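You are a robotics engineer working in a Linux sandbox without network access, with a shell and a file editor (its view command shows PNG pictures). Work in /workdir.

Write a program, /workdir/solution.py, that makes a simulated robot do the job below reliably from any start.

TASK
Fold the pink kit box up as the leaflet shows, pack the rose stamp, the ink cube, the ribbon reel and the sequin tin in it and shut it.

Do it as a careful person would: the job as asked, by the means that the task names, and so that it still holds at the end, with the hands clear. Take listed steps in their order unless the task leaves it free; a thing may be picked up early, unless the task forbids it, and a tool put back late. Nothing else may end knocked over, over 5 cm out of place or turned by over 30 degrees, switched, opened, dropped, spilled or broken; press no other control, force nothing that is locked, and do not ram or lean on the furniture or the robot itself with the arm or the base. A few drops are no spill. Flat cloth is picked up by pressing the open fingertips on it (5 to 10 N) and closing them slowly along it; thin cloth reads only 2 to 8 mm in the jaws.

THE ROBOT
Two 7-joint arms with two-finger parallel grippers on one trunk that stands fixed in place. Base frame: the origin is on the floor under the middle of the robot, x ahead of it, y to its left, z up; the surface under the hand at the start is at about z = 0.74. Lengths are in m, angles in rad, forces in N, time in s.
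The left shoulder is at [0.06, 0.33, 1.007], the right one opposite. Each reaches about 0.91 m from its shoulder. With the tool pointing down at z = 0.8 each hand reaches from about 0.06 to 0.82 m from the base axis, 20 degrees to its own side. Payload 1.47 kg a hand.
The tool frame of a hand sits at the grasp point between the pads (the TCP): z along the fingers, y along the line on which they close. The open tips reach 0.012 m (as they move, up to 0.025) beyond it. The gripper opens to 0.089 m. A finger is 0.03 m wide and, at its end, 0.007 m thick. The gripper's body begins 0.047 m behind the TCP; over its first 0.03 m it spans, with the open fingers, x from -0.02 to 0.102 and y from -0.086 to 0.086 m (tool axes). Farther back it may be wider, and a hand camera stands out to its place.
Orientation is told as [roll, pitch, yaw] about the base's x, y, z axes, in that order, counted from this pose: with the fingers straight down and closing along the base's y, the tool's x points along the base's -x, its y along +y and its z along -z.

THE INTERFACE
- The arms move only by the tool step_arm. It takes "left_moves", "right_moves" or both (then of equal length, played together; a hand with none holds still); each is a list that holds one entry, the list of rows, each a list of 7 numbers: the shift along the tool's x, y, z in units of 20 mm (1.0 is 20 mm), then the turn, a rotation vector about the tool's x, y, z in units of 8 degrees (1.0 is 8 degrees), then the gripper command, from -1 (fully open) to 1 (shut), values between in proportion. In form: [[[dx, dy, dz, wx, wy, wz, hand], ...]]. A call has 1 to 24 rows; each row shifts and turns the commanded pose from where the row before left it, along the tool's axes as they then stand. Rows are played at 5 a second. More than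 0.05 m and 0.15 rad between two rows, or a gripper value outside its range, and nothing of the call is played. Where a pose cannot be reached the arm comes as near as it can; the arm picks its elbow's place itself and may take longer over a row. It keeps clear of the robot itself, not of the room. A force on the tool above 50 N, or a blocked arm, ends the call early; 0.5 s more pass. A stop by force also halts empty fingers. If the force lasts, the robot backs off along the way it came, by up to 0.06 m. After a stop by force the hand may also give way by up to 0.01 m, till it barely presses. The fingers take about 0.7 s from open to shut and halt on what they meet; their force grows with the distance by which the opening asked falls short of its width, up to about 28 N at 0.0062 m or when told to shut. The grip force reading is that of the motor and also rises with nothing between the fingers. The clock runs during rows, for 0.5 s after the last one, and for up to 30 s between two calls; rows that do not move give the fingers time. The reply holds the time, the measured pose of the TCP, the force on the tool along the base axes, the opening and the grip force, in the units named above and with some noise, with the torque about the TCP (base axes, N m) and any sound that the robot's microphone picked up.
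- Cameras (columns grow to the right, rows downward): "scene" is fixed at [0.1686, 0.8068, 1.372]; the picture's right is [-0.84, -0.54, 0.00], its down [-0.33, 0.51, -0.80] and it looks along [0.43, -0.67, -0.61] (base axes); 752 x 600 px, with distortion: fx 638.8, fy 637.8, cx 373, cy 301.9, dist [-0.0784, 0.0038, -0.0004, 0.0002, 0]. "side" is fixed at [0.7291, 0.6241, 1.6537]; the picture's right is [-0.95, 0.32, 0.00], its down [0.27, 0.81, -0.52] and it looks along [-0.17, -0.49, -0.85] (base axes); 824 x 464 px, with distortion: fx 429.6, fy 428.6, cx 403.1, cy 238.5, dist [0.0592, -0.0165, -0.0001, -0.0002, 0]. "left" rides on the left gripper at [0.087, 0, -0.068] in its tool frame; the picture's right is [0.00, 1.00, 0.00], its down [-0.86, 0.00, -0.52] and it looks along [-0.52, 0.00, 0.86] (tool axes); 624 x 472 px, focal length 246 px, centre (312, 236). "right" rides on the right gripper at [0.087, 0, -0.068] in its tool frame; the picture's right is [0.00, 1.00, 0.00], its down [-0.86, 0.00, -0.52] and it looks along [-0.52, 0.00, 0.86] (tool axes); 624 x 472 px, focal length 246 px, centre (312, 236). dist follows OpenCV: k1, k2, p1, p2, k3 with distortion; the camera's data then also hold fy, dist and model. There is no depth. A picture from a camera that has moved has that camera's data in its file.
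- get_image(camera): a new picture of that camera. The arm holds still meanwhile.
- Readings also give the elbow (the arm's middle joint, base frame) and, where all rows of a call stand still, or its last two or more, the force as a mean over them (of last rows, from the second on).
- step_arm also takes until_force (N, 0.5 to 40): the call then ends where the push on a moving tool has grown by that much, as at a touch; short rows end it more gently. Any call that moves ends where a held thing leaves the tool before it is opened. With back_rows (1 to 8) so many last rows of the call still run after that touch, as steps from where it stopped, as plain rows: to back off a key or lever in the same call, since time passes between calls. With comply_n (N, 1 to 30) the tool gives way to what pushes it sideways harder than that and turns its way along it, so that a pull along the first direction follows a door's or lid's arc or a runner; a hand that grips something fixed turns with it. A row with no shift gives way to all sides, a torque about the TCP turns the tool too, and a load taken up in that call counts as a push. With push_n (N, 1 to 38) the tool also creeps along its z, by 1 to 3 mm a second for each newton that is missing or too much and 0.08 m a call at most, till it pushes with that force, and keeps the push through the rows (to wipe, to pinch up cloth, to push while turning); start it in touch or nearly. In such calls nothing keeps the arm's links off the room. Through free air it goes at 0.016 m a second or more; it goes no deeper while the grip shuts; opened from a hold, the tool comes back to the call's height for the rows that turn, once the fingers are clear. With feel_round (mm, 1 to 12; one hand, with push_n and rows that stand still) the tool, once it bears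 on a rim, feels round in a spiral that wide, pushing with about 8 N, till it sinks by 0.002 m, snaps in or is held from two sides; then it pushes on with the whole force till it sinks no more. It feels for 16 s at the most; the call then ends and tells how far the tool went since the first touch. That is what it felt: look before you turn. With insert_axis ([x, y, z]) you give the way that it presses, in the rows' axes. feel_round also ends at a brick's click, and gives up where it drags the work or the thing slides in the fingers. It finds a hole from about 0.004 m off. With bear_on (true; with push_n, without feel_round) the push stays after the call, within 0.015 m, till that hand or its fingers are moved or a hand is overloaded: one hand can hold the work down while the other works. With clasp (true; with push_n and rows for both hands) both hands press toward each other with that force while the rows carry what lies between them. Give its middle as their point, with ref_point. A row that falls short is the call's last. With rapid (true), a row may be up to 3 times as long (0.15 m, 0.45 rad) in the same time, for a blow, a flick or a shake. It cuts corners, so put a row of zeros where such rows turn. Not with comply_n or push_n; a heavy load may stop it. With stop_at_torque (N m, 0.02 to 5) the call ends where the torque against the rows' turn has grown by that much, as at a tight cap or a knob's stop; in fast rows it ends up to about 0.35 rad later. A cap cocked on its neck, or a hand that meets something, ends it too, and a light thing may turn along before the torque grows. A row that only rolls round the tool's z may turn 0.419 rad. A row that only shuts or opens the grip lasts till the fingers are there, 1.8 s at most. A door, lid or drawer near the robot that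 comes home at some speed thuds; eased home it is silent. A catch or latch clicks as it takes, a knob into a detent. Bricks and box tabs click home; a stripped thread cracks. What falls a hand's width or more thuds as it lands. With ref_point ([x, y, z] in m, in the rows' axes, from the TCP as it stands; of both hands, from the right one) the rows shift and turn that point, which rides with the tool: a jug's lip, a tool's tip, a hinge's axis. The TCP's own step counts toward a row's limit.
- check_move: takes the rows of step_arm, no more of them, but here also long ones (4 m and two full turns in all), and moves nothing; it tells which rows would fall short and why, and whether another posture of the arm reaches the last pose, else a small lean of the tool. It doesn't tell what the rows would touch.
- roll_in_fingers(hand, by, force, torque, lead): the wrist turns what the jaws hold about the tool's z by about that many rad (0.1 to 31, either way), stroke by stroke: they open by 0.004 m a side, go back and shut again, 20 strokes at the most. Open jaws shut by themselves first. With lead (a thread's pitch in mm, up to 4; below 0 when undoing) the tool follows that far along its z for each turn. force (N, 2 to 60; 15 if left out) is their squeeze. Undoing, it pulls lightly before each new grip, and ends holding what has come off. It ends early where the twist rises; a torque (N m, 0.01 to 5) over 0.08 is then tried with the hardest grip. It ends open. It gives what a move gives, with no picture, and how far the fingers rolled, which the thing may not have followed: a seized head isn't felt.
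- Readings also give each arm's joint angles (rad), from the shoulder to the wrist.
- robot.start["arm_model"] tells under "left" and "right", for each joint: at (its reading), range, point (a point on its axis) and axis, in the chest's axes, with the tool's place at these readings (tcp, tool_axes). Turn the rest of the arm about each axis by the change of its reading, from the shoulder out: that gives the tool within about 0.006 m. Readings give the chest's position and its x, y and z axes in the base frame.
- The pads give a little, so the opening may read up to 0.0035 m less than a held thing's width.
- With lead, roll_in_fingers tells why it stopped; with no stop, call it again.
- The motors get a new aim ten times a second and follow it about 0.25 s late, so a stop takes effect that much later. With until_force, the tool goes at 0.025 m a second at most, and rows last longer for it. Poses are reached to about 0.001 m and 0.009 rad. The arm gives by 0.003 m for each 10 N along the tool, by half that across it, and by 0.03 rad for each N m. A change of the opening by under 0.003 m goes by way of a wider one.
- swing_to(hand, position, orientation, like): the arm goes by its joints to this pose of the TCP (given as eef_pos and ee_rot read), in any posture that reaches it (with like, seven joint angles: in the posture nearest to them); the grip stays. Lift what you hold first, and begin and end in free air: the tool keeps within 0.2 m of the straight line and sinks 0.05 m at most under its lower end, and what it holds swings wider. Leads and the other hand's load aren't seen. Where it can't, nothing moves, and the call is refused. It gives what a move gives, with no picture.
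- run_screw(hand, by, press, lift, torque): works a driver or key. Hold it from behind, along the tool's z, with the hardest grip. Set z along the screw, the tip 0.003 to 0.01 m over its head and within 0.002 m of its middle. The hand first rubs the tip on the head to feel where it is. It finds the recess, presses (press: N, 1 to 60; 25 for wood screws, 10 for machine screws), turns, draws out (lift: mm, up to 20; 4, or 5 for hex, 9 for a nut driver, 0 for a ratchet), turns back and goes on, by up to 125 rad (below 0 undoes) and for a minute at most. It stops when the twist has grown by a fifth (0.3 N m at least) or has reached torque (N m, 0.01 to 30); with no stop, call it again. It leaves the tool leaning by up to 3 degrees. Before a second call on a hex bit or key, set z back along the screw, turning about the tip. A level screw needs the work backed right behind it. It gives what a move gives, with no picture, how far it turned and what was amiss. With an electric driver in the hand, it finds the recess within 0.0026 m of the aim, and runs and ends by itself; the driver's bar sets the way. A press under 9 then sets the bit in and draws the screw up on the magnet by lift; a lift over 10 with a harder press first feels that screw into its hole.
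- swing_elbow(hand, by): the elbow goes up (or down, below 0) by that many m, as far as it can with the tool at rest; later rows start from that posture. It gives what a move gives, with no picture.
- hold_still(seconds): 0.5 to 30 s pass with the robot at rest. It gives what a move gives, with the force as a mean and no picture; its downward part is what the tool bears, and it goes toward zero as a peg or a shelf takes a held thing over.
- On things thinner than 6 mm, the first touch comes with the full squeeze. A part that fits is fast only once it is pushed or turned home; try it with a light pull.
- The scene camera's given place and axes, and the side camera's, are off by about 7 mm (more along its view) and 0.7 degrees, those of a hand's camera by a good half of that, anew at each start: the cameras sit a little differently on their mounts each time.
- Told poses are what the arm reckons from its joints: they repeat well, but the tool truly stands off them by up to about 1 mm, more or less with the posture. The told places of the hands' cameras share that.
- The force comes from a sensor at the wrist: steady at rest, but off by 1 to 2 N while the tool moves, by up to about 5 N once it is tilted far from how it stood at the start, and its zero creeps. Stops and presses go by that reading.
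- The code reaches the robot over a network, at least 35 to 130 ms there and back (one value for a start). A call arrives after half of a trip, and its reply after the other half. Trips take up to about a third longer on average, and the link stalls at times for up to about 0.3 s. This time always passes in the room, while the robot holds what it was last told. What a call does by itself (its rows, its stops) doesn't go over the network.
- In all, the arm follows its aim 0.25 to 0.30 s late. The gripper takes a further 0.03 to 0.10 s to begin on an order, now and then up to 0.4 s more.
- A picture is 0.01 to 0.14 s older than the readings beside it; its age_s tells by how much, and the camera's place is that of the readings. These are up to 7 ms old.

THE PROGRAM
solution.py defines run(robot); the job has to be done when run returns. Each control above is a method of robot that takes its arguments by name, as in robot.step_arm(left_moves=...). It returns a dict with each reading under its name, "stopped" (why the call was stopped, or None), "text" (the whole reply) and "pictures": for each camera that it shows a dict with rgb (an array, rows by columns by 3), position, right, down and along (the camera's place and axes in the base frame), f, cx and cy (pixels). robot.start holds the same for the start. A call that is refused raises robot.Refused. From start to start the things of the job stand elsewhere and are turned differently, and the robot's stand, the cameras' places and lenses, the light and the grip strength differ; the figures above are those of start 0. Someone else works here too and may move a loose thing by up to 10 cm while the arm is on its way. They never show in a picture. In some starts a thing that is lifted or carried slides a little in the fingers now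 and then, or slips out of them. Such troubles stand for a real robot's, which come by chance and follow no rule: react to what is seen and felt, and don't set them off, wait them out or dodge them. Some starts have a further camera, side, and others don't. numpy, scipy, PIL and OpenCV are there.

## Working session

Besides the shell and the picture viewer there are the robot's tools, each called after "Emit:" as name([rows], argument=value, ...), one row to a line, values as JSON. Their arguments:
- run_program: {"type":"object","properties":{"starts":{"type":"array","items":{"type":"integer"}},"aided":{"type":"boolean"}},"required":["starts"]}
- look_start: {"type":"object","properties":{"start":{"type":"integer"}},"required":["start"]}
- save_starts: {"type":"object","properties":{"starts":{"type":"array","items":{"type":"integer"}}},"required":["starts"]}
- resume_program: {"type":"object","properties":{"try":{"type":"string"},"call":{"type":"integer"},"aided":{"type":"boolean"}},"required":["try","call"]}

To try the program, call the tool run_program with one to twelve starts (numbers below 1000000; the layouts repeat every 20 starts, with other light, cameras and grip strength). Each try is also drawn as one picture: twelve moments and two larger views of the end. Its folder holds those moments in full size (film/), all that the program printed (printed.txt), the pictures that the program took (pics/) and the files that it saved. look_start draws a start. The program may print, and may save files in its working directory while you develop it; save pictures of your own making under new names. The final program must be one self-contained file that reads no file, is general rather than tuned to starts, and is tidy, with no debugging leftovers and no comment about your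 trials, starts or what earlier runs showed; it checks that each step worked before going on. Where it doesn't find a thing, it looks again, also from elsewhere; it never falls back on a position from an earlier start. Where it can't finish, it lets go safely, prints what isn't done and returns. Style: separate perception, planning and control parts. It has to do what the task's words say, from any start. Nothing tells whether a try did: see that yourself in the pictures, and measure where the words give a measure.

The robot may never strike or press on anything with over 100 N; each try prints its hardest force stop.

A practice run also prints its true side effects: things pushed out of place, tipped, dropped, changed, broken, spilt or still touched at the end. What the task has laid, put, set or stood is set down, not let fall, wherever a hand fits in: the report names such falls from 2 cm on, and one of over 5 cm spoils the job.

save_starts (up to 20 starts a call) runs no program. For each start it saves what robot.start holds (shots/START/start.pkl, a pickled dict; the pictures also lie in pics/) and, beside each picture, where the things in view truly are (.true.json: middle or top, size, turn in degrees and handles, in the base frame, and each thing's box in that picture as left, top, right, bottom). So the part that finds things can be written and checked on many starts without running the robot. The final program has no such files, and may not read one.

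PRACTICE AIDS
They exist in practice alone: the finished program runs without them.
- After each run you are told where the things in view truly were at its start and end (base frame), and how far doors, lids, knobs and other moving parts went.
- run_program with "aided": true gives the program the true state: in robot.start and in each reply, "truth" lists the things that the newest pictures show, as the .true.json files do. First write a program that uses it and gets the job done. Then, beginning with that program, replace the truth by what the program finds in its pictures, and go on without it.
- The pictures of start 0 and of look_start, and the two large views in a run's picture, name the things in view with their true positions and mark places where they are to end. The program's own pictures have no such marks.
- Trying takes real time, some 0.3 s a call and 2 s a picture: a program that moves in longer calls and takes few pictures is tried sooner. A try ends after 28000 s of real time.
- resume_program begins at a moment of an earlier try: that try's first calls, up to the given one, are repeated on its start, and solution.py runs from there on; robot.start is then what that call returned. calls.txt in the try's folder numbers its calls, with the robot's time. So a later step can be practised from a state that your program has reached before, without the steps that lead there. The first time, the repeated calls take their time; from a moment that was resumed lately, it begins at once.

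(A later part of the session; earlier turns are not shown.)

```bash
cd /workdir && cat src/d_arms.py src/z_dbg.py mk.py
```

```text
# =============================================================================
# Control: the arms
# =============================================================================

TOOL_DOWN = np.diag([-1.0, 1.0, -1.0])
FAST = 35.0  # mm a row
ELBOW_DRIFT = 24.0  # mm a row, at most
ELBOW_ROOM = 140.0


class Arms:
    """Moves the hands through absolute poses in the base frame."""

    def __init__(self, robot):
        self.robot = robot
        self.reading = robot.start
        self.aim = {hand: self.pose(hand) for hand in SIDES}
        self.models = robot.start["arm_model"]
        self.table_ends = dict.fromkeys(SIDES, 500.0)
        self.unloaded = {}
        self.clicks = 0

    def pose(self, hand):
        axes = Rotation.from_euler("xyz", self.reading[hand + "_ee_rot"]).as_matrix() @ TOOL_DOWN
        gap = float(np.clip(1000 * self.reading[hand + "_finger_gap"], 0, OPEN))
        return Pose(1000 * np.array(self.reading[hand + "_eef_pos"]), axes, gap)

    def force(self, hand):
        return np.array(self.reading[hand + "_wrist_force"])

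    def joints(self, hand):
        return np.array(self.reading[hand + "_joint angles"])

    def _note(self, reading):
        self.reading = reading
        self.clicks += reading["text"].count("click")

    def _rows(self, hand, path):
        """The rows that lead from the hand's aim through a path of near poses."""
        rows = []
        for last, pose in zip([self.aim[hand]] + path, path):
            grip = np.clip(1 - 2 * pose.gap / OPEN, -1, 1)
            rows.append(np.r_[last.axes.T @ (pose.tcp - last.tcp) / 20, twist_between(last, pose) / 8, grip].tolist())
        return rows

    def play(self, paths, carrying=False, elbows_in=False, **options):
        """Play equally long paths, one for each hand; returns why it was stopped, or None."""
        while length := len(next(iter(paths.values()))):
            count = min([length % 24 or 24] + [self.mind_elbow(hand) for hand in paths if elbows_in])
            moves = {hand + "_moves": [self._rows(hand, path[:count])] for hand, path in paths.items()}
            self._note(self.robot.step_arm(**moves, **options))
            stopped = self.reading["stopped"]
            if row := re.search(r"row (\d+)", stopped or ""):
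                count = int(np.clip(int(row[1]), 1, count))
            if "out of reach" in self.reading["text"]:
                stopped = stopped or "a pose was out of reach"
            for hand, path in paths.items():
                self.aim[hand] = self.pose(hand)._replace(gap=path[count - 1].gap) if stopped else path[count - 1]
            if stopped and (carrying or "left the tool" not in stopped):
                return stopped
            # Card that slides off a finger also counts as a thing leaving the tool: catch up and go on.
            paths = {hand: (between(self.aim[hand], path[count - 1], 3) if stopped else []) + path[count:]
                     for hand, path in paths.items()}
        return None

    def move(self, hand, poses, step=FAST, settle=0, **options):
        """Go through the poses and rest for some rows; returns why it was stopped, or None."""
        return self.play({hand: subdivide(self.aim[hand], poses, step) + [poses[-1]] * settle}, **options)

    def go(self, hand, poses, step=FAST, settle=0, **options):
        """A move that has to arrive."""
        self.together({hand: poses}, step, settle, **options)

    def together(self, poses, step=FAST, settle=0, **options):
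        """Take each hand through its poses, all at once; they have to arrive."""
        paths = {hand: subdivide(self.aim[hand], poses[hand], step) for hand in poses}
        rows = max(map(len, paths.values())) + settle
        stopped = self.play({hand: path + path[-1:] * (rows - len(path)) for hand, path in paths.items()}, **options)
        if stopped:
            raise Trouble(stopped)

    def wait(self, seconds):
        if seconds:
            self._note(self.robot.hold_still(seconds=seconds))

    def touch(self, hand, by, force, step=2.0):
        """Shift until the push has grown by force; tells whether it did."""
        return self.move(hand, [shifted(self.aim[hand], by)], step, until_force=force) is not None

    def grip(self, hand, gap):
        self.move(hand, [self.aim[hand]._replace(gap=gap)], settle=2)
        return self.pose(hand).gap

    def give(self, hand, force):
        """How far past its place the hand must aim to press down with this force; a loaded wrist also gives outward."""
        outward = unit((self.aim[hand].tcp - shoulder(hand)) * (X + Y))
        return -force * (0.4 * Z + 0.25 * outward)

    def bear_down(self, hand, force, air):
        """Come down through air mm, press without dragging, and keep the push while the other hand works."""
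        zero = self.force(hand)
        near = shifted(self.aim[hand], -air * Z)
        self.go(hand, [near, shifted(near, self.give(hand, force))], 3.0)
        for _ in range(3):
            drag = (self.force(hand) - zero) * (X + Y)
            self.move(hand, [shifted(self.aim[hand], 0.8 * drag)], 2.0, 2, push_n=force, bear_on=True,
                      insert_axis=(near.axes.T @ -Z).tolist())
            if np.linalg.norm((self.force(hand) - zero)[:2]) < 2.0:
                break
        self.unloaded[hand] = near

    def lift(self, hand, height, **options):
        """Raise the fingertips to this z at least, first easing off any push."""
        poses = [self.unloaded.pop(hand)] if hand in self.unloaded else []
        start = (poses or [self.aim[hand]])[0]
        if height > tip_of(start)[2] + 1:
            path = subdivide(self.aim[hand], poses + [shifted(start, 4 * Z)], 5.0) if poses else []
            self.go(hand, path + [shifted(start, (height - tip_of(start)[2]) * Z)], settle=1, **options)
            self.aim[hand] = self.pose(hand)._replace(gap=start.gap)

    def swing(self, hand, pose, joints):
        """Go through free air to a pose, in the posture nearest to these joint angles."""
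        self._note(self.robot.swing_to(
            hand=hand, position=(pose.tcp / 1000).tolist(), like=joints.tolist(),
            orientation=Rotation.from_matrix(pose.axes @ TOOL_DOWN).as_euler("xyz").tolist()))
        self.aim[hand] = self.pose(hand)._replace(gap=self.aim[hand].gap)
        if self.reading["stopped"]:
            raise Trouble(self.reading["stopped"])

    def unwind(self, hand):
        """Bring the elbow back on top if the shoulder has wound up, since it would then throw the elbow sideways."""
        if abs(self.joints(hand)[2]) > 0.5:
            with suppress(self.robot.Refused):
                self.swing(hand, self.aim[hand], elbow_up(hand, self.aim[hand]))

    def mind_elbow(self, hand):
        """Draw the elbow in if it nears the table's end, where a wall may stand; returns how many rows are safe to play."""
        def outward():
            return SIDES[hand] * 1000 * self.reading[hand + "_elbow"][1]

        limit = self.table_ends[hand] - ELBOW_ROOM
        if outward() > max(limit - 2 * ELBOW_DRIFT, abs(shoulder(hand)[1]) + 10):
            with suppress(self.robot.Refused):
                self.swing(hand, self.aim[hand], elbow_shifted(self.models[hand], self.joints(hand), -50 * SIDES[hand]))
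        return max(2, int((limit - outward()) / ELBOW_DRIFT))




# ---------------- development layer ----------------
import pickle, sys, time, traceback
SH={'inner wall':'IW','wall top':'WT','front wall':'FW','back wall':'BW','lid':'LID','lid flap':'FL','left lid wing':'LW','right lid wing':'RW','left side':'LS','right side':'RS','left front ear':'LFE','right front ear':'RFE','left back ear':'LBE','right back ear':'RBE'}
FINE=()
class D: n=0; T={}; prev={}; log=[]; job=None; t=0; f=None; marks={}; out=[]
def say(*a): D.f.write(' '.join(map(str,a))+'\n'); D.f.flush()
def f1(v): return ','.join(f'{x:.1f}' for x in v)
def tr():
    o={SH[n[13:]]:t['now'] for n,t in D.T.items() if 'now' in t and n[13:] in SH}
    return ' '.join(f'{k}={o[k]:.{int(k in FINE)}f}' for k in SH.values() if k in o and abs(o[k]-D.prev.get(k,0))>(0.25 if k in FINE else 1.4) and not D.prev.update({k:o[k]}))
def true_angle(panel,ls):
    n=panel.replace('near','left' if ls>0 else 'right').replace('far','right' if ls>0 else 'left').replace('wing','lid wing').replace('flap','lid flap')
    return D.T.get('pink kit box '+n,{}).get('now')
def spy(robot):
    class R:
        start=robot.start; Refused=robot.Refused
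        def __getattr__(s,k):
            def f(**kw):
                r=getattr(robot,k)(**kw); D.n+=1; D.t=r.get('t',D.t)
                D.T.update({t['name']:t for t in r.get('truth',[])})
                for p in r.get('pictures',{}).values(): p['call']=D.n
                if k=='step_arm' and D.job.scene.frame:
                    fr=D.job.scene.frame; st=[x.name for x in traceback.extract_stack() if x.name not in('f','play','go','together','move','stroke','<lambda>','run','accomplish','<module>','w','_run_code','_run_module_as_main')][-2:]
                    A=Arms(s); A.reading=r
                    b=D.T.get('pink kit box'); b=f"b{b['centre'][0]*1000:.0f},{b['centre'][1]*1000:.0f},{b['yaw']:.0f}"+(f" tilt{b['tilt']}" if b['tilt'] else '') if b else ''
                    if b==D.prev.get('b'): b=''
                    else: D.prev['b']=b
                    say(f' {D.n}','/'.join(st),*[f"{h[0]} {f1(fr.to_local(tip_of(A.pose(h))))} g{A.pose(h).gap:.1f}/{r[h+'_grip_force']:.0f} F{f1(A.force(h)@fr.axes)}" for h in SIDES if h+'_moves' in kw],b,tr())
                if k=='swing_to': say(f' {D.n} SWING',kw['hand'],f1(1000*np.array(r[kw['hand']+'_elbow'])),'off',f1(1000*(np.array(r[kw['hand']+'_eef_pos'])-kw['position'])))
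                if k!='get_image': D.el.write(f"{D.n} {k} "+' '.join(f"{h[0]} {f1(1000*np.array(r[h+'_eef_pos']))} yaw {np.degrees(r[h+'_ee_rot'][2]):.0f} el {f1(1000*np.array(r[h+'_elbow']))} q {f1(r[h+'_joint angles'])}" for h in SIDES)+'\n'); D.el.flush()
                for l in r['text'].split('\n'):
                    if not l.startswith(('t:','left_','right_','chest','taken','stops so','hardest')) and 'joints allow' not in l and 'as was asked' not in l and l.strip(): say(f'  [{D.n}]',l[:170])
                return r
            return f
    return R()
_vi=View.__init__
def vi(s,camera,picture,gains,mount,hands):
    _vi(s,camera,picture,gains,mount,hands); s.rec=(camera,picture.get('call'),gains,mount,{h:tuple(p) for h,p in hands.items()})
View.__init__=vi
def fst(f): return f and (f.origin.copy(),f.yaw,f.lid_side)
def rec(kind,s,views,*a):
    D.log.append(dict(kind=kind,n=D.n,views=[v.rec for v in views],frame=fst(s.frame),angles=dict(s.shape.angles),firm=s.firm,things={k:tuple(v) for k,v in s.things.items()},args=a,T=dict(D.T)))
_fit=fit_box
def fit_box(*a,**k):
    f,q,fx=_fit(*a,**k); b=D.T.get('pink kit box')
    say(f'FIT {D.n} {f1(f.origin[:2])},{f.yaw:.1f} q{q:.2f}'+'*'*(not fx),f"err {f1(f.origin[:2]-1000*np.array(b['centre'][:2]))},{wrap(f.yaw-b['yaw'],180):.1f}" if b else '',tr()); return f,q,fx
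_lg=lid_gap
def lid_gap(*a): g=_lg(*a); say("MEASURE",D.n,"lidgap",g,"true",true_angle("lid",1),true_angle("back wall",1)); return g
_tb,_me,_sp=Scene.follow_box,Scene.measure,Scene.spot
def tb(s,views,start=None): rec('track',s,views); return _tb(s,views,start)
def me(s,views,panel):
    rec('measure',s,views,panel); a=_me(s,views,panel); t=true_angle(panel,s.frame.lid_side)
    say(f'MEASURE {D.n} {panel} {a} true {t}')
    if TRUST and t is not None and abs(a-t)>6: say('WRONG'); s.expect({panel:t}); return t
    return a
def sp(s,views,name,within=None):
    rec('spot',s,views,name,within); ok=_sp(s,views,name,within); t=D.T.get(name)
    say(f'SPOT {D.n} {name}',(f1(s.things[name].place[:2])+(f" err {f1(s.things[name].place[:2]-1000*np.array(t['centre'][:2]))} {KINDS[name].symmetry and wrap(s.things[name].yaw-t['yaw'],360/KINDS[name].symmetry):.0f}" if t else '')) if ok else 'no')
    if TRUST and t and (not ok and len(views)==1 or ok and np.linalg.norm(s.things[name].place[:2]-1000*np.array(t['centre'][:2]))>15):
        say('WRONG'); s.things[name]=Spot(vec(*1000*np.array(t['centre'][:2]),s.height),t['yaw']); return True
    return ok
Scene.follow_box,Scene.measure,Scene.spot=tb,me,sp
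def state(j):
    s=j.scene; t=s.table
    return dict(n=D.n,t=D.t,frame=fst(s.frame),goal=fst(j.goal),angles=dict(s.shape.angles),firm=s.firm,things={k:tuple(v) for k,v in s.things.items()},table=t and {**t.__dict__,'frame':fst(s.edge)},
        holding=j.holding and tuple(j.holding),aim={h:tuple(p) for h,p in j.arms.aim.items()},unloaded={h:tuple(p) for h,p in j.arms.unloaded.items()},clicks=j.arms.clicks,models=j.arms.models,gains=j.eyes.gains,mounts=j.eyes.mounts)
def restore(j,d):
    s=j.scene; D.n=d['n']; s.frame=Frame(*d['frame']); j.goal=Frame(*d['goal']); s.shape=Shape(d['angles']); s.firm=d['firm']; s.things={k:Spot(*v) for k,v in d['things'].items()}
    s.table=Table.__new__(Table); s.table.__dict__.update(d['table']); s.edge=Frame(*d['table']['frame']); j.holding=d['holding'] and Hold(*d['holding'])
    j.arms.aim={h:Pose(*p) for h,p in d['aim'].items()}; j.arms.unloaded={h:Pose(*p) for h,p in d['unloaded'].items()}; j.arms.clicks=d['clicks']; j.arms.models=d['models']; j.arms.table_ends=s.table.ends; j.eyes.gains=d['gains']; j.eyes.mounts=d['mounts']
_print=print
def print(*a): say('PRINT',D.n,*a); _print(D.n,*a)
def run(robot):
    D.f=open('log.txt','w'); D.el=open('elbow.txt','w'); r=spy(robot); r.start.setdefault('pictures',{}); r.start.setdefault('arm_model',{}); job=D.job=Job(r); first=0
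    if RESUME:
        import base64,zlib
        first,d=min(pickle.loads(zlib.decompress(base64.b64decode(RESUME))),key=lambda e:abs(e[1]['t']-robot.start['t']) if 't' in e[1] else min(np.linalg.norm(e[1]['aim'][h][0]-job.arms.pose(h).tcp) for h in SIDES)); restore(job,d)
    try:
        for i,(what,step) in list(enumerate(job.steps()))[first:LAST]:
            say(f'STEP {i} {what} call {D.n} t {D.t:.0f}'); D.marks[i]=state(job)
            if not accomplish(job,what,step,(Trouble,robot.Refused)): print('GAVE UP',what); break
        else: print('DONE',f't {D.t:.0f}')
    except Exception: print(traceback.format_exc()[-600:])
    finally: pickle.dump((D.log,D.marks),open('log.pkl','wb'))
"""mk.py final | mk.py [trust] [last=N] [from=RUN:STEP]"""
import sys,glob,pickle,zlib,base64,subprocess
A=dict((a.split('=')+[1])[:2] for a in sys.argv[1:])
s=''.join(open(f).read() for f in sorted(glob.glob('/workdir/src/[a-e]*.py')))
if 'final' not in A:
    R=None
    if 'from' in A:
        L=[]
        for e in A['from'].split(','):
            run,i=e.split(':')
            for f in sorted(glob.glob(f'/workdir/runs/{run}*/log.pkl')):
                d=pickle.load(open(f,'rb'))[1].get(int(i))
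                if d: L.append((int(i),d)); print(f.split('/')[-2],'resume at call',d['n'])
        R=base64.b64encode(zlib.compress(pickle.dumps(L)))
    s+=open('/workdir/src/z_dbg.py').read()+f"TRUST={'trust' in A}; LAST={A.get('last')}; RESUME={R!r}\n"
    if 'tries' in A: s=s.replace('TRIES = 8',f"TRIES = {A['tries']}")
    if 'add' in A: s+=open(A['add']).read()
open('/workdir/solution.py','w').write(s); exec(compile(s,'solution.py','exec'),{}); print(len(s.split('\n')),'lines'); subprocess.run('date')
```

```bash
cd /workdir && ls v | head -80; ls runs | tail -40; ls runs/071_start218*/ ; ls runs/071_start218*/film; cat lg; grep -n STEP runs/071_start218*/log.txt
```

```text
a.png
a.py
add_232.py
add_block.py
add_sync.py
all.png
b.png
b.py
dry.py
e.py
ed1.py
elb.py
ends.py
ev.py
final_066.py
final_074.py
final_076.py
fitv.py
fk.py
fp.py
g.py
goal.py
goals.py
j3.py
jumps.py
lay.py
leaf.png
leaf.py
mc.py
o.png
old_dbg.py
probe1.py
probe2.py
r1.py
routes.py
seq.py
share.pkl
share.py
slots.py
src_ctx10
src_ctx12
src_ctx6
src_ctx7
src_ctx8
src_ctx9
tin.py
unused.py
vis.py
wt.py
yaw.py
066_start216
066_start217
066_start218
067_start214
067_start215
067_start217
068_start214
069_start217
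070_start217
071_start102
071_start129
071_start200
071_start204
071_start214
071_start215
071_start217
071_start218
072_start200
073_start200
074_start222
074_start223
074_start225
074_start227
074_start229
074_start230
074_start231
074_start232
074_start233
074_start239
075_start232
076_start220
076_start221
076_start224
076_start226
076_start228
076_start234
076_start235
076_start237
076_start238
076_start252
calls.txt
elbow.txt
film
film.png
log.pkl
log.txt
pics
printed.txt
solution.py
00_0s.png
01_27s.png
02_58s.png
03_114s.png
04_164s.png
05_246s.png
06_319s.png
07_440s.png
08_609s.png
09_760s.png
10_888s.png
11_993s.png
#!/bin/bash
# lg RUNprefix from to : moves without travel
f=$(ls -d /workdir/runs/$1*|head -1)/log.txt
sed -n "/^STEP $2 /,/^STEP ${3:-99} /p" $f | grep -v -E '/travel |look_around|/lift |take_station' | sed -E 's/^FIT ([0-9]+) [^ ]+ /F\1 /; s/ [a-z_]+\/([a-z_]+) / \1 /' | cut -c1-140
1:STEP 0 find the box and the things call 0 t 0
10:STEP 1 bring the blank to the table's edge call 73 t 75
84:STEP 2 fold the far side up call 138 t 186
111:STEP 3 fold the near side up call 167 t 250
136:STEP 4 fold the far back ear in call 193 t 307
156:STEP 5 fold the near back ear in call 213 t 337
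165:STEP 6 fold the near front ear in call 222 t 352
186:STEP 7 fold the far front ear in call 244 t 384
198:STEP 8 raise the front wall call 256 t 401
227:STEP 9 roll the inner wall over and lock it call 285 t 440
254:STEP 10 fold the lid's far wing in call 311 t 484
283:STEP 11 fold the lid's near wing in call 341 t 550
302:STEP 12 fold the lid's flap in call 362 t 599
328:STEP 13 raise the back wall call 388 t 641
362:STEP 14 pack the rose stamp call 422 t 706
387:STEP 15 pack the ink cube call 447 t 745
410:STEP 16 pack the ribbon reel call 470 t 790
433:STEP 17 pack the sequin tin call 493 t 829
460:STEP 18 see all four things in the box call 520 t 874
478:STEP 19 shut the lid call 534 t 894
```

```bash
cd /workdir && cat src/c1_view.py src/c2_scene.py
```

```text
# =============================================================================
# Perception: pictures
# =============================================================================

CARD_COLOUR = np.exp([0.30, 0.0, 0.06])
PINK = np.float32([0.63, -1.0, 0.37])  # reads zero on grey and on wood
GREEN = np.float32([-1.0, 0.7, 0.7])  # reads near zero on pink and on wood
IS_CARD = 0.11  # pink over brightness


def white_balance(picture):
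    """Gains that give the card, the largest pink thing in sight, its own colour."""
    pixels = cv2.blur(picture["rgb"].astype(np.float32) + 1, (5, 5)).reshape(-1, 3)
    red, green, blue = pixels.T
    card = pixels[(red * blue > 1.3 * green ** 2) & (red > 1.1 * blue) & (red > 60) & (red < 250)]
    if len(card) < 300:
        return np.ones(3)
    return CARD_COLOUR / np.median(card / card[:, 1:2], axis=0)


def balanced(rgb, gains):
    """The picture with the gains applied; an overexposed channel is at least as bright as the others."""
    colours = (rgb * gains).astype(np.float32)
    return np.where(rgb > 248, colours.max(axis=-1, keepdims=True), colours)


class View:
    """A picture with its camera's place. mount corrects that: a shift and a turn in the camera's axes."""

    BLOCK = 4  # pixels

    def __init__(self, camera, picture, gains, mount, hands):
        self.mount = mount
        self.told_eye = 1000 * np.asarray(picture["position"], float)
        self.told_axes = np.column_stack([picture[name] for name in ("right", "down", "along")])
        self.focal = vec(picture["f"], picture.get("fy", picture["f"]))
        self.centre = vec(picture["cx"], picture["cy"]) - 0.5
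        self.radial = np.asarray(picture.get("dist", (0, 0)))[:2]
        self.rgb = cv2.GaussianBlur(balanced(picture["rgb"], gains) + 1, (0, 0), 0.7)
        self.clear = self._blocks_clear_of(hands, camera)

    def _blocks_clear_of(self, hands, camera):
        blocks = grid((1.5, 1.5), self.rgb.shape[1::-1], self.BLOCK, 1.0)
        rays = (blocks - [*self.centre, 0]) / [*self.focal, 1] @ self.told_axes.T
        clear = np.ones(rays.shape[:2], bool)
        for hand, pose in hands.items():
            for low, high in hand_boxes(pose.gap)[:-1 if hand == camera else None]:
                enter, leave = crossing((self.eye - pose.tcp) @ pose.axes, rays @ pose.axes, low - 4, high + 4)
                clear &= enter.clip(0) > leave
        return np.pad(clear[1:-1, 1:-1], 1)

    @property
    def eye(self):
        return self.told_eye + self.told_axes @ self.mount[:3]

    def project(self, points):
        local = (points - self.eye) @ (self.told_axes @ turn(self.mount[3:], 1.0))
        flat = np.where(local[..., 2:] > 1, local[..., :2], 9.0) / np.maximum(local[..., 2:], 1)
        square = np.minimum((flat ** 2).sum(axis=-1, keepdims=True), 1.5)
        return flat * (1 + self.radial[0] * square + self.radial[1] * square ** 2) * self.focal + self.centre

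    def colours(self, pixels):
        return cv2.remap(self.rgb, pixels.astype(np.float32), None, cv2.INTER_LINEAR, borderMode=cv2.BORDER_REPLICATE)

    def shows(self, pixels):
        """Which pixels lie in the picture with neither hand in the way."""
        blocks = (pixels // self.BLOCK).clip(0, vec(*self.clear.shape) - 1).astype(int)
        return self.clear[blocks[..., 0], blocks[..., 1]]

    def from_above(self, points):
        """The colours at a grid of points, and which of them are really seen."""
        pixels = self.project(points)
        return self.colours(pixels), self.shows(pixels)


def pinkness(colours):
    return colours @ PINK / (colours.mean(axis=-1) + 5)


def tint(colours):
    """Red over green, blue over green and brightness, as logarithms."""
    red, green, blue = np.moveaxis(np.log(colours + 8), -1, 0)
    return np.stack([red - green, blue - green, green], axis=-1)


def is_wood(colours):
    return (np.abs(tint(colours)[..., 1] + 0.28) < 0.16) & (np.abs(pinkness(colours)) < 0.06)


# =============================================================================
# Perception: the box
# =============================================================================

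WORKSPACE = vec(100, -760), vec(1060, 760)


def search_box(views, shape, table):
    """The frame, to some mm, in which most of the shape falls on pink."""
    cell, reach = 6.0, 64
    points = shape.surface(12)
    levels = np.round(points[:, 2] / 20) * 20
    votes = {}
    for level in np.unique(levels):
        seen = [view.from_above(grid(*WORKSPACE, cell, table + max(level, CARD))) for view in views]
        vote = sum(np.where(pinkness(colours) > IS_CARD, 1.0, -1.0) * shown for colours, shown in seen)
        votes[level] = np.pad(vote / np.maximum(sum(shown for _, shown in seen), 1), reach).astype(np.float32)
    best = []
    for yaw in np.arange(-180.0, 180.0, 2.5):
        cells = np.round(points @ turn(Z, yaw).T / cell).astype(int)[:, :2] + reach
        score = 0
        for level, vote in votes.items():
            stencil = np.zeros((2 * reach + 1,) * 2, np.float32)
            np.add.at(stencil, tuple(cells[levels == level].T), 1)
            score = score + cv2.matchTemplate(vote, stencil, cv2.TM_CCORR)
        best.append((score.max(), yaw, np.unravel_index(score.argmax(), score.shape)))
    _, yaw, at = max(best)
    return Frame([*(WORKSPACE[0] + cell * np.array(at)), table], wrap(yaw, 180), 1 if -90 <= yaw < 90 else -1)


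def visible_edges(view, frame, shape, names, spacing):
    """The panels' edge points in sight: where, their pixels, the picture's way off the card, and if card lies there too."""
    eye = frame.to_local(view.eye)
    points, along, off = shape.edges(names, eye, spacing)
    pixels, ahead, beside = (view.project(frame.to_base(p)) for p in (points, points + along, points + off))
    normals = unit((ahead - pixels)[:, ::-1] * (1, -1) + 1e-9)
    scale = ((beside - pixels) * normals).sum(axis=1, keepdims=True)
    normals, scale = normals * np.sign(scale), np.abs(scale).clip(0.01)
    seen = (scale[:, 0] > 0.15) & view.shows(pixels) & (shape.first_hit(eye, points - off) > 0.99)
    on_card = np.isfinite(np.minimum(*(shape.first_hit(eye, points + off * step / scale) for step in (1.5, 4))))
    return points[seen], pixels[seen], normals[seen], on_card[seen]


def pink_profiles(view, pixels, normals, steps):
    colours = view.colours(pixels[:, None] + steps[:, None] * normals[:, None])
    return colours @ PINK, pinkness(colours)


def match_outline(view, frame, shape, firm, reach):
    """Pair outline points that lie on the table or on firm panels with the nearby pixels where the pink ends.

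    Also returns how many should have been found, which leaves out those where the picture is washed out.
    """
    parts = []
    for names, highest in (([name for name in PANELS if name not in firm], 2 * CARD), (["floor", *firm], np.inf)):
        points, pixels, normals, on_card = visible_edges(view, frame, shape, names, 6)
        parts.append(np.hstack([points, pixels, normals])[~on_card & (points[:, 2] < highest)])
    points, pixels, normals = np.hsplit(np.vstack(parts), [3, 5])
    if not len(points):
        return points, pixels, normals, 0
    steps = np.arange(-reach - 3, reach + 3.1, 0.5)
    pink, share = pink_profiles(view, pixels, normals, steps)
    inside, outside, fall = pink[:, :-12], pink[:, 12:], pink[:, 4:-8] - pink[:, 8:-4]
    ends = (share[:, :-12] > IS_CARD) & (outside < 0.5 * inside)
    peak = (fall * ends).argmax(axis=1)[:, None]
    weights = (fall - 0.5 * np.take_along_axis(fall, peak, 1)).clip(1e-6) * (np.abs(np.arange(fall.shape[1]) - peak) < 6)
    found = pixels + normals * (weights @ steps[6:-6] / weights.sum(axis=1))[:, None]
    good = ends.any(axis=1)
    washed_out = view.colours((pixels - 3 * normals)[None])[0].min(axis=1) > 215
    return points[good], found[good], normals[good], (good | ~washed_out).sum()


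MOUNT_DOUBT = vec(4, 4, 5, 0.4, 0.4, 0.4)


def fit_box(views, frame, shape, firm=(), mounts=()):
    """Refine the frame, and the given camera mounts, on the outline.

    Also returns the share of the outline that fits, and whether that part fixes the frame in both directions.
    """
    told = np.ravel(mounts)

    def moved(change):
        for mount, values in zip(mounts, change[3:].reshape(-1, 6)):
            mount[:] = values
        return Frame(frame.origin + change[:3] * (X + Y), frame.yaw + change[2], frame.lid_side)

    def misses(change):
        trial = moved(change)
        return np.concatenate([((view.project(trial.to_base(points)) - found) * normals).sum(axis=1)
                               for view, (points, found, normals, _) in zip(views, matches)])

    def costs(change):
        miss = misses(change)
        doubt = np.r_[10, 10, 3, np.tile(MOUNT_DOUBT / 3, len(mounts))]
        return np.r_[miss / (1 + (miss / tolerance) ** 2) ** 0.4, change / doubt]

    change = np.r_[0, 0, 0, told]
    for reach, tolerance in ((16, 5), (8, 2), (5, 1), (4, 0.7)):
        matches = [match_outline(view, moved(change), shape, firm, reach) for view in views]
        change = optimize.least_squares(costs, change).x
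    miss = misses(change)
    ways = unit(np.transpose([misses(change + step) - miss for step in np.eye(len(change))[:2]]) + 1e-9)[np.abs(miss) < 3.0]
    fixed = len(ways) > 27 and np.linalg.eigvalsh(ways.T @ ways)[0] > 3
    return moved(change), len(miss) / max(sum(match[3] for match in matches), 25), fixed


def edge_support(views, frame, shape, names):
    """How clearly the pink falls off along the panels' edges, away from the first one's crease, from 0 to 1."""
    total, count = 0.0, 8
    (axes, shift), panel = shape.placing[names[0]], PANELS[names[0]]
    for view in views:
        points, pixels, normals, _ = visible_edges(view, frame, shape, names, 5)
        moving = ((points - shift) @ axes - panel.hinge) @ panel.out > 1
        if moving.any():
            pink, share = pink_profiles(view, pixels[moving], normals[moving], vec(-2.5, -1.0, 1.0))
            fall = (pink[:, 1] - pink[:, 2]) / pink.max(axis=1).clip(1)
            total += (fall.clip(0, 1) * (share[:, 0] > IS_CARD)).sum()
            count += moving.sum()
    return total / count


def lid_gap(view, frame):
    """How far card shows above the front wall, in a picture taken level with its top."""
    x, z = np.meshgrid(np.arange(-50, 51, 5), np.arange(54, 100))
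    colours = view.colours(view.project(frame.to_base(np.dstack([x, np.full(x.shape, -80), z]))))
    return (np.median(pinkness(colours), axis=1) > IS_CARD).sum()


# =============================================================================
# Perception: the table and the things on it
# =============================================================================

Spot = namedtuple("Spot", "place yaw")  # of a thing: the middle of its underside and the heading of its length


def body_of(name, spot):
    """Points over a thing's top and round its sides."""
    kind = KINDS[name]
    angles = np.arange(0, 360, 15)[:, None]
    rays = X * cos(angles) + Y * sin(angles)
    rim = rays / np.abs(rays).max(axis=1, keepdims=True) if kind.symmetry else rays
    points = np.vstack([rim / 2 + Z, rim / 2 + Z / 2, rim[::2] / 4 + Z]) * kind.size
    return points @ turn(Z, spot.yaw).T + spot.place


def roundness(tints, offsets, band, cell):
    """For each point of a grid, how well the edges within a band round it run in circles, up to 1."""
    down, right = np.gradient(cv2.GaussianBlur(tints, (0, 0), 1 / cell), cell, axis=(0, 1))
    edges = ((down + 1j * right) ** 2).sum(axis=-1)
    edges /= np.abs(edges) + 0.006 ** 2
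    circles = band * np.exp(2j * np.angle(offsets)) / band.sum()
    return sum(cv2.filter2D(part(edges).astype(np.float32), -1, part(circles).astype(np.float32)) for part in (np.real, np.imag))


def unlikeness(view, kind, points, cell):
    """For each point of a grid, how unlike a thing's top its surroundings are."""
    weights = vec(1, 1, 0.5)
    colours, shown = view.from_above(points)
    tints = tint(colours) * weights
    layers = np.dstack([tints, (tints ** 2).sum(axis=-1) - 3 * shown]).astype(np.float32)
    reach = int(kind.rings[-1][0] / cell) + 2
    offsets = cell * grid((-reach, -reach), (reach + 1, reach + 1), 1, 0) @ (1, 1j, 0)
    discs = [np.clip((ring[0] - np.abs(offsets)) / cell + 0.5, 0, 1) for ring in kind.rings]
    bands = np.diff(discs, axis=0, prepend=0)
    means = np.array([cv2.filter2D(layers, -1, band / band.sum(), borderType=cv2.BORDER_CONSTANT) for band in bands])
    spread = (means[..., 3] + 3 - (means[..., :3] ** 2).sum(axis=-1)).mean(axis=0)
    mismatch = np.inf
    for glare in np.arange(0, kind.gloss + 0.01, 0.25):
        errors = means[..., :3] - (1 - glare) * weights * np.array(kind.rings)[:, None, None, 1:]
        errors -= errors.mean(axis=0) * Z
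        mismatch = np.minimum(mismatch, (errors ** 2).sum(axis=-1).mean(axis=0) + (0.04 * glare) ** 2)
    if not kind.symmetry:
        mismatch += (0.3 * (1 - roundness(tints, offsets, bands[-1], cell))) ** 2
    return np.sqrt(mismatch + 0.1 * spread)


def best_match(view, kind, points, cell, among=True):
    scores = np.where(among, unlikeness(view, kind, points, cell), np.inf)
    return points.reshape(-1, 3)[scores.argmin()], scores.min()


def turn_of(view, kind, top):
    """The heading of a thing's length, from where the green on its top lies."""
    inner, outer, offset = kind.green
    around = grid((-outer, -outer), (outer + 0.1, outer + 0.1), 0.5, 0.0)
    colours = view.from_above(top + around)[0]
    green = (colours @ GREEN).clip(0) / colours.mean(axis=-1)
    around = around @ (1, 1j, 0)
    ring = (np.abs(around) > inner) & (np.abs(around) < outer)
    phase = np.angle(np.sum(green * ring * np.exp(1j * kind.symmetry * np.angle(around))), deg=True)
    return phase / kind.symmetry - offset


def find_thing(views, kind, possible, low, high, level, leniency=1.3):
    """The spot within these bounds, among the possible ones, where the thing stands on this level; or None."""
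    points = grid(low, high, 2.0, level + kind.size[2])
    among = possible(points)
    top, mismatch, view = min(((*best_match(view, kind, points, 2.0, among), view) for view in views), key=lambda m: m[1])
    if mismatch > leniency * kind.limit:
        return None
    top, _ = best_match(view, kind, grid(top - 34, top + 34, 0.5, top[2]), 0.5)
    return Spot(top - kind.size[2] * Z, turn_of(view, kind, top) if kind.symmetry else 0.0)


def find_table_edge(views, height):
    """A frame on the table's near edge, with y along it."""
    points, found = grid((120, -500), (680, 500), 2.0, height), []
    for view in views:
        colours, shown = view.from_above(points)
        wood = is_wood(colours) & shown
        floor = ~wood & shown & (pinkness(colours) < IS_CARD)
        before = ndimage.minimum_filter1d(floor, 11, axis=0, origin=5)
        after = ndimage.minimum_filter1d(wood, 7, axis=0, origin=-3)
        found.append(points[1:][before[:-1] & after[1:]])
    found = np.vstack(found)
    if len(found) < 40:
        raise Trouble("the table's edge is not in sight")
    line = stats.siegelslopes(found[:, 0] - 1, found[:, 1])
    return Frame([line.intercept, 0, height], -np.degrees(np.arctan(line.slope)), 1)


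class Table:
    """The table's ends, its bare places, and the tall and the low objects that are no part of the job."""

    CELL = 4.0

    def __init__(self, views, edge, card, things):
        points = grid(*WORKSPACE, self.CELL, edge.origin[2])
        seen = [view.from_above(points) for view in views]
        bare = np.any([is_wood(colours) & shown for colours, shown in seen], axis=0)
        to_things = distance_in_plan(points, things)
        bare |= (distance_in_plan(points, card) < 10) | (to_things < 45)
        on_top = edge.to_local(points)[..., 0] > 12
        foreign = ndimage.binary_opening(np.any([shown for _, shown in seen], axis=0) & on_top & ~bare)
        labels = ndimage.label(foreign)[0]
        large = np.bincount(labels.ravel())[labels] * self.CELL ** 2 > 100 ** 2
        rim = foreign & ~ndimage.binary_erosion(foreign, np.ones((3, 3))) & (np.indices(foreign.shape).sum(axis=0) % 2 == 0)
        self.tall = np.vstack([points[rim & large] + z * Z for z in range(10, 280, 30)])
        self.low = np.vstack([points[rim & ~large & (to_things > 90)] + z * Z for z in (10, 35, 60)])
        along = points[0, (bare & on_top).sum(axis=0) * self.CELL > 100, 1]
        self.ends = {hand: (side * along).max() for hand, side in SIDES.items()}
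        room = self.CELL * ndimage.distance_transform_edt(ndimage.binary_closing(bare) & on_top)
        self.roomy = points[::2, ::2][room[::2, ::2] > 70]


GAUGES = {"front wall": (range(0, 71, 2), ["inner wall"]),
          "back wall": (range(0, 71), ["lid", "near wing", "far wing"])}


class Scene:
    """What is known of the box, the things, the table and its edge."""

    def __init__(self):
        self.frame = self.edge = self.table = None
        self.shape, self.firm = Shape({}), ()
        self.things = {}

    @property
    def height(self):
        return self.frame.origin[2]

    def angle(self, panel):
        return self.shape.angles.get(panel, 0.0)

    def expect(self, angles):
        self.shape = self.shape.bent(angles)

    def follow_box(self, views, start=None):
        """Tells whether the box's outline fits nearby, and updates its frame where the pictures fix that."""
        frame, share, fixed = fit_box(views, start or self.frame, self.shape, self.firm)
        fits = share > 0.72 and frame.lid_side == self.frame.lid_side
        if fits and fixed:
            self.frame = frame
        return fits and is_at(frame, self.frame)

    def track_box(self, views):
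        """The same, looking all over if the box is not where it was."""
        return self.follow_box(views) or self.follow_box(views, search_box(views, self.shape, self.height))

    def measure(self, views, panel):
        """Update a panel's angle to the one at which its edges, and those of panels that ride on it, show best."""
        angles, riders = GAUGES.get(panel, (range(-16, 121, 2), []))
        support = [edge_support(views, self.frame, self.shape.bent({panel: angle}), [panel, *riders]) for angle in angles]
        self.expect({panel: float(angles[np.argmax(ndimage.gaussian_filter1d(support, 1))])})
        return self.angle(panel)

    def could_stand(self, name, points):
        """Which points are on the table, within an arm's reach and not taken by another thing."""
        possible = (self.edge.to_local(points)[..., 0] > 0) & (np.abs(points[..., 1]) < 650)
        for other in self.things.keys() - {name}:
            possible &= np.linalg.norm((points - self.things[other].place)[..., :2], axis=-1) > 30
        return possible

    def spot(self, views, name, within=None):
        """Update a thing's spot, looking within so many mm of the last one or all over; tells whether it was seen."""
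        find = partial(find_thing, views, KINDS[name], partial(self.could_stand, name))
        if within:
            found = find(self.things[name].place - within, self.things[name].place + within, self.height)
        else:
            found = find(*WORKSPACE, self.height, leniency=1.0)
        if found and np.abs(self.frame.to_local(found.place)).max() < 80:
            found = find(found.place - 40, found.place + 40, self.height + CARD) or found
        if found:
            self.things[name] = found
        return found is not None

    def fits_inside(self, name, spot, margin=0.0):
        corners = self.frame.to_local(body_of(name, spot))[:, :2]
        return np.abs(corners - INSIDE_MIDDLE).max() < INSIDE_HALF - margin

    def obstacles(self, but=None):
        """Points on everything low that stands up from the table."""
        card = self.shape.surface(8)
        things = [body_of(name, spot) for name, spot in self.things.items() if name != but]
        return np.vstack([self.frame.to_base(card[card[:, 2] > 3 * CARD]), *things, self.table.low])
```

View /workdir/v/leaf.png

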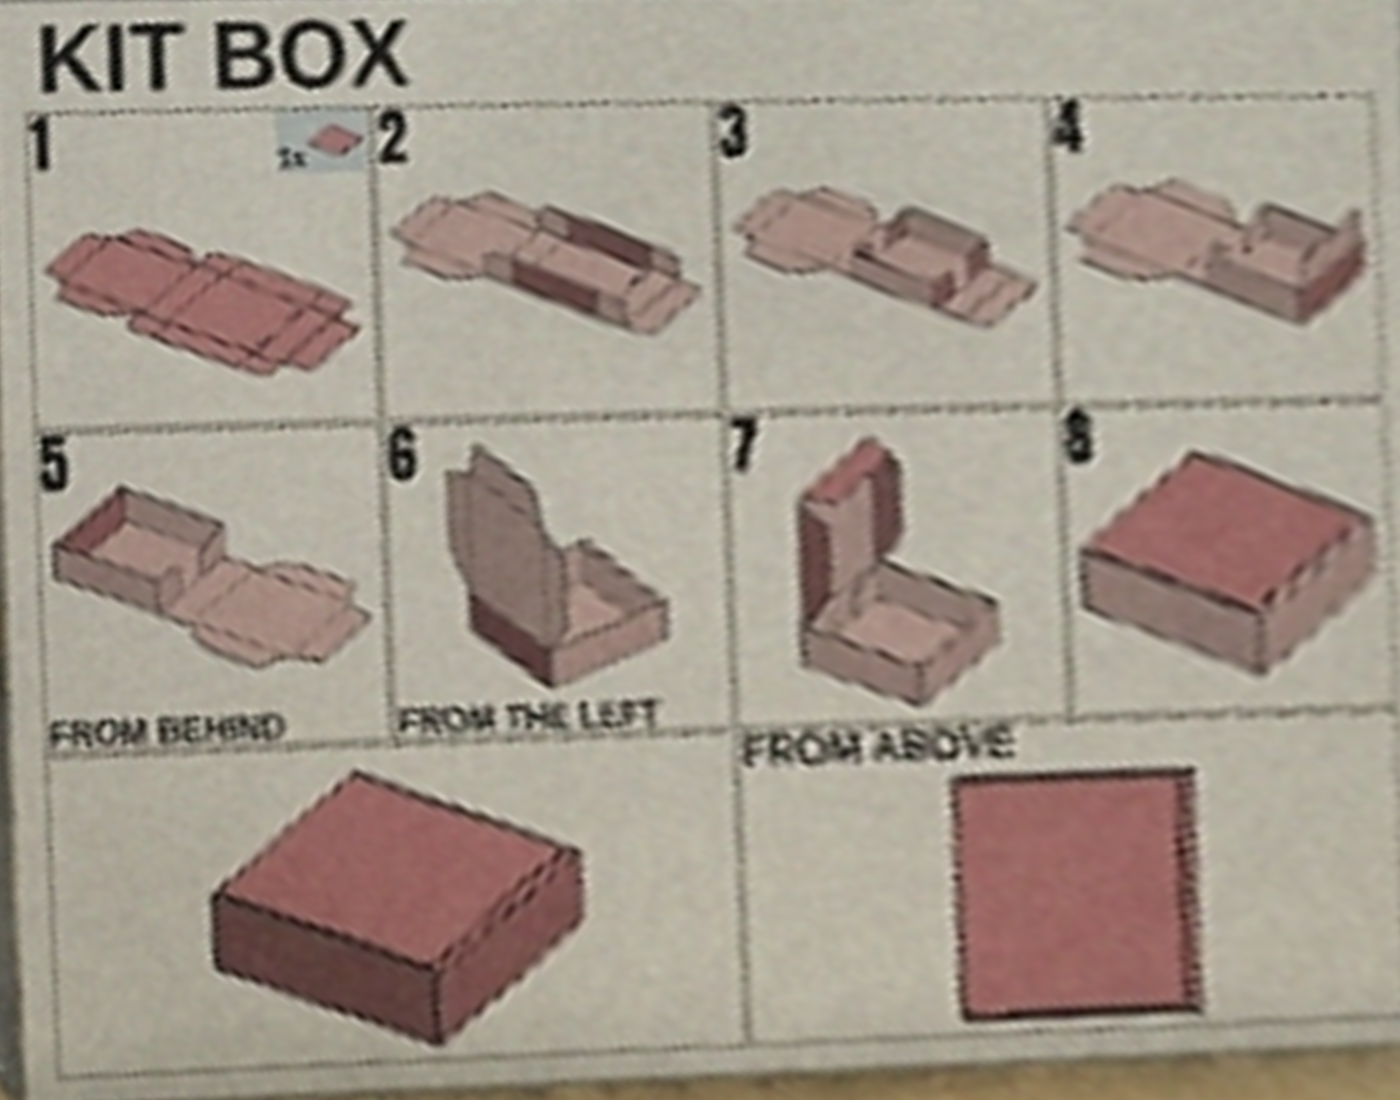

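View /workdir/runs/071_start218/film.png

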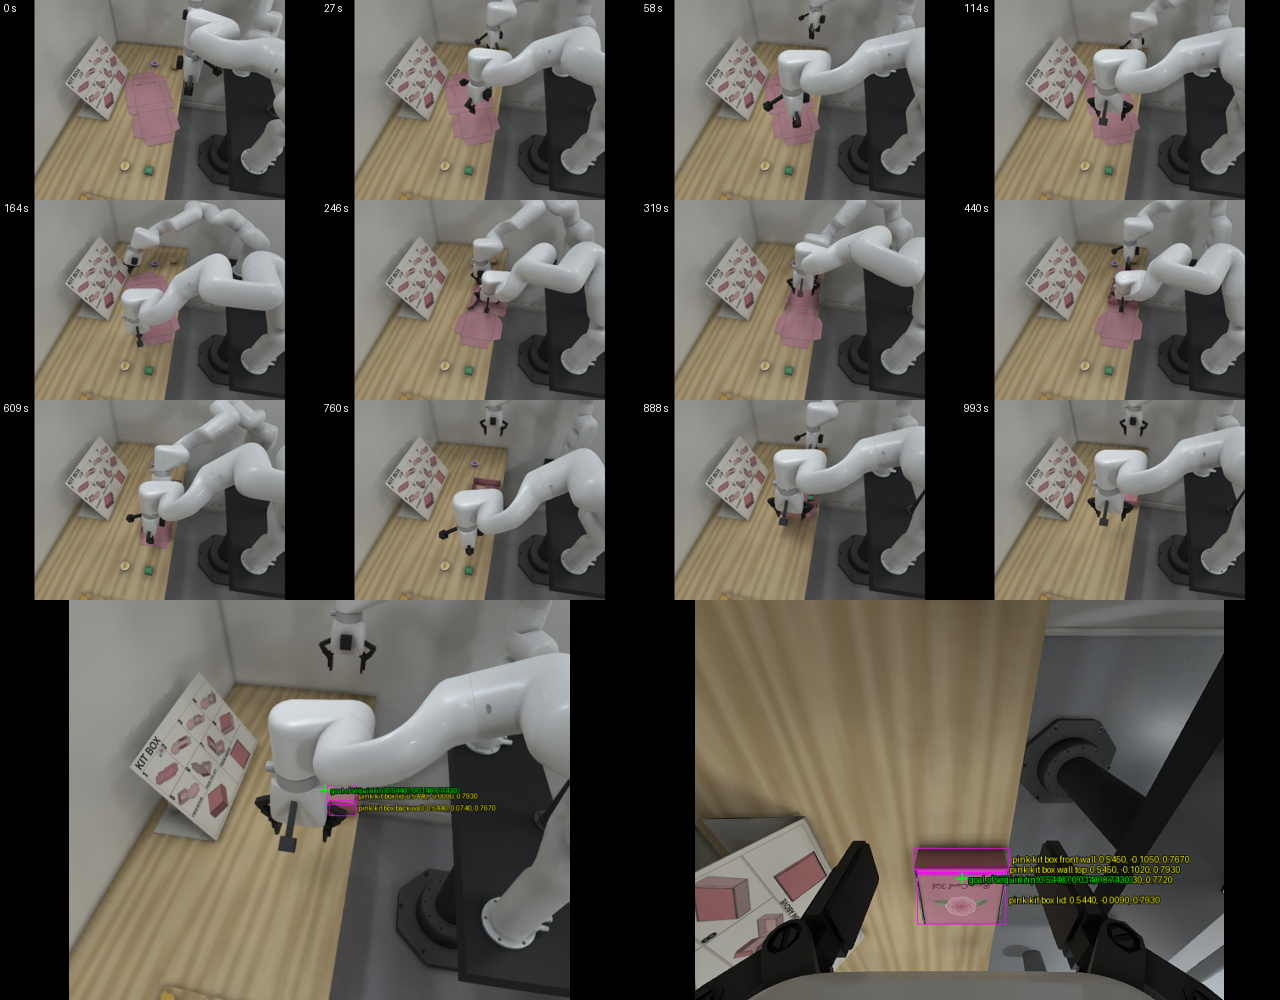

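```bash
cd /workdir && ./lg 071_start218 10 14; ./lg 071_start218 19
```

```text
STEP 10 fold the lid's far wing in call 311 t 484
  [312] stopped in row 8 (left hand): the held thing left the tool; the commanded pose is now the measured one
F321 q0.99 err 0.8,0.2,0.0 
F329 q1.00 err 1.1,-0.4,0.2 
 331 touch l 86.3,231.2,3.1 g88.8/0 F-0.7,0.5,1.3  
 332 get_under l 77.2,231.7,3.3 g89.0/0 F9.4,-0.5,-0.1  
 333 get_under l 63.6,234.0,31.4 g89.0/1 F9.7,1.6,2.4 b545,-10,2 RW=43
 334 get_under l 85.1,276.0,3.3 g88.8/1 F0.1,0.5,1.2  RW=17
 335 get_under l 65.5,275.1,17.9 g88.8/1 F4.2,-0.9,-1.8  RW=38
 336 fold l 28.1,274.9,16.2 g45.1/1 F0.6,-0.1,5.2  RW=154
 338 fold l 46.2,275.7,53.8 g44.8/0 F-0.2,0.5,0.2  RW=94
F341 q0.99 err 0.9,0.1,-0.0 
MEASURE 341 far wing 94.0 true 93.9
STEP 11 fold the lid's near wing in call 341 t 550
F346 q1.00 err 0.8,-0.4,-0.1 
F354 q0.97 err 0.4,-0.2,-0.2 
 356 fold l -70.8,277.0,13.1 g88.8/0 F-8.6,1.3,-2.3 b545,-11,1 LW=23
 357 fold l -25.3,274.7,16.6 g44.8/1 F-1.1,-0.6,5.3 b544,-12,0 LW=152
 359 fold l -46.5,276.2,54.7 g44.5/0 F-0.2,0.3,0.2  LW=92
F362 q1.00 err 1.5,-0.1,0.3 
MEASURE 362 near wing 90.0 true 91.7
STEP 12 fold the lid's flap in call 362 t 599
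  [363] stopped in row 8 (right hand): the held thing left the tool; the commanded pose is now the measured one
F369 q0.97 err 1.3,-0.0,0.4 
F377 q0.97 err 1.0,0.5,0.4 
 379 touch l -0.5,314.9,3.3 g88.3/0 F-0.4,0.2,0.2  
 380 get_under l 1.2,306.4,3.0 g88.8/1 F0.5,7.5,0.9  
 381 get_under l 1.1,295.6,30.3 g89.0/1 F-1.3,11.7,5.4  FL=41
 382 get_under l 0.6,313.0,3.6 g88.3/0 F-0.3,0.5,0.2  FL=16
 383 get_under l 0.4,296.1,19.6 g88.8/1 F-1.3,5.3,0.3  FL=40
 384 fold l 0.2,272.6,32.7 g46.1/1 F-0.5,3.2,-0.1  FL=114
 385 fold l 0.1,297.9,49.9 g78.7/0 F-0.1,0.0,0.3  FL=56
F388 q0.52* err 1.7,0.3,0.8 
MEASURE 388 flap 56.0 true 56.4
STEP 13 raise the back wall call 388 t 641
  [389] stopped in row 8 (right hand): the held thing left the tool; the commanded pose is now the measured one
F395 q0.97 err 0.6,-0.2,0.4 
F402 q0.95 err 0.2,-0.4,0.3 
 404 raise_back l 0.6,320.1,18.4 g40.0/0 F0.2,0.5,1.8  
 405 grip l 0.4,319.0,17.1 g2.9/25 F-1.3,0.9,0.1  
 406 raise_back l -0.2,310.3,69.9 g2.9/25 F0.6,1.1,-0.2  LID=7 FL=49
 407 raise_back l -0.1,74.0,238.4 g2.9/24 F1.1,0.8,-2.9 b545,-12,0 tilt1 LID=8 FL=20
 409 raise_back l 0.4,230.8,188.7 g3.2/24 F1.2,-3.1,-3.5 b545,-12,0 LID=1 FL=36
 410 grip l -0.6,231.3,190.6 g50.4/0 F-0.2,0.1,0.1  FL=40
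 411 raise_back l -0.1,234.1,243.7 g50.4/0 F-0.4,-0.1,-0.2  
  [412] stopped in row 7 (right hand): the held thing left the tool; the commanded pose is now the measured one
 418 SWING right 128.9,-324.0,1297.0 off 0.2,0.6,-0.1
F422 q0.99 err 0.8,-1.0,0.3 
MEASURE 422 back wall 37.0 true 36.9
STEP 14 pack the rose stamp call 422 t 706
STEP 19 shut the lid call 534 t 894
F543 q0.99 err 0.1,0.6,0.6 
 544 shut r -0.5,-104.1,31.1 g0.0/23 F0.9,1.2,0.4  
 545 shut l 0.2,232.7,139.8 g0.0/23 F-0.3,0.1,0.4 b545,-13,0 FL=45
 546 shut l -0.3,93.7,171.5 g19.5/0 F-0.1,0.5,0.2  LID=7
 547 shut l -0.5,49.6,64.7 g88.8/0 F-0.2,1.3,0.9 b544,-13,0 BW=90 LID=66 LBE=90 RBE=90
 548 shut r -1.1,-140.5,82.0 g0.0/23 F1.0,1.2,0.2 b544,-14,0 
 549 shut r -1.6,-79.9,59.4 g0.0/22 F1.3,-2.0,0.2 b545,-14,0 BW=89 FL=111
 550 shut l 0.2,47.8,60.9 g89.0/1 F-1.5,2.4,5.9 r -0.5,-81.7,60.2 g0.0/22 F0.7,-1.9,0.5  LID=71 FL=117
 551 shut l 0.2,47.9,54.7 g89.0/2 F-0.1,1.8,3.6 r -1.0,-93.0,60.4 g0.0/22 F1.0,-1.3,0.1  BW=88 LID=81 FL=98
 552 shut r -0.6,-114.8,98.4 g0.0/23 F0.9,0.5,0.3 b544,-15,0 FL=93
 553 shut l -0.5,47.5,47.6 g88.8/0 F-0.4,0.2,2.2  LID=90 FL=89
 554 shut r -0.7,-81.5,61.6 g0.0/23 F1.3,0.9,0.0  
 555 bear_down r -1.0,-81.2,54.8 g0.0/23 F2.2,0.6,4.3  
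 556 bear_down r -1.1,-81.2,54.7 g0.0/22 F-2.0,0.0,10.2  
 557 bear_down r -1.1,-81.3,54.7 g0.0/22 F3.2,1.9,9.3  
 558 bear_down r -1.0,-81.2,54.6 g0.0/22 F-1.2,-0.1,11.5  
 559 shut l -0.5,44.0,45.9 g88.8/0 F-0.9,2.7,1.0  
 561 shut l -0.6,54.4,57.0 g88.8/0 F0.1,-0.0,0.4  
 567 SWING left 128.9,322.9,1296.0 off 0.3,-0.4,-0.2
MEASURE 573 lidgap 3 true 91.7 88.1
PRINT 578 DONE t 993
```

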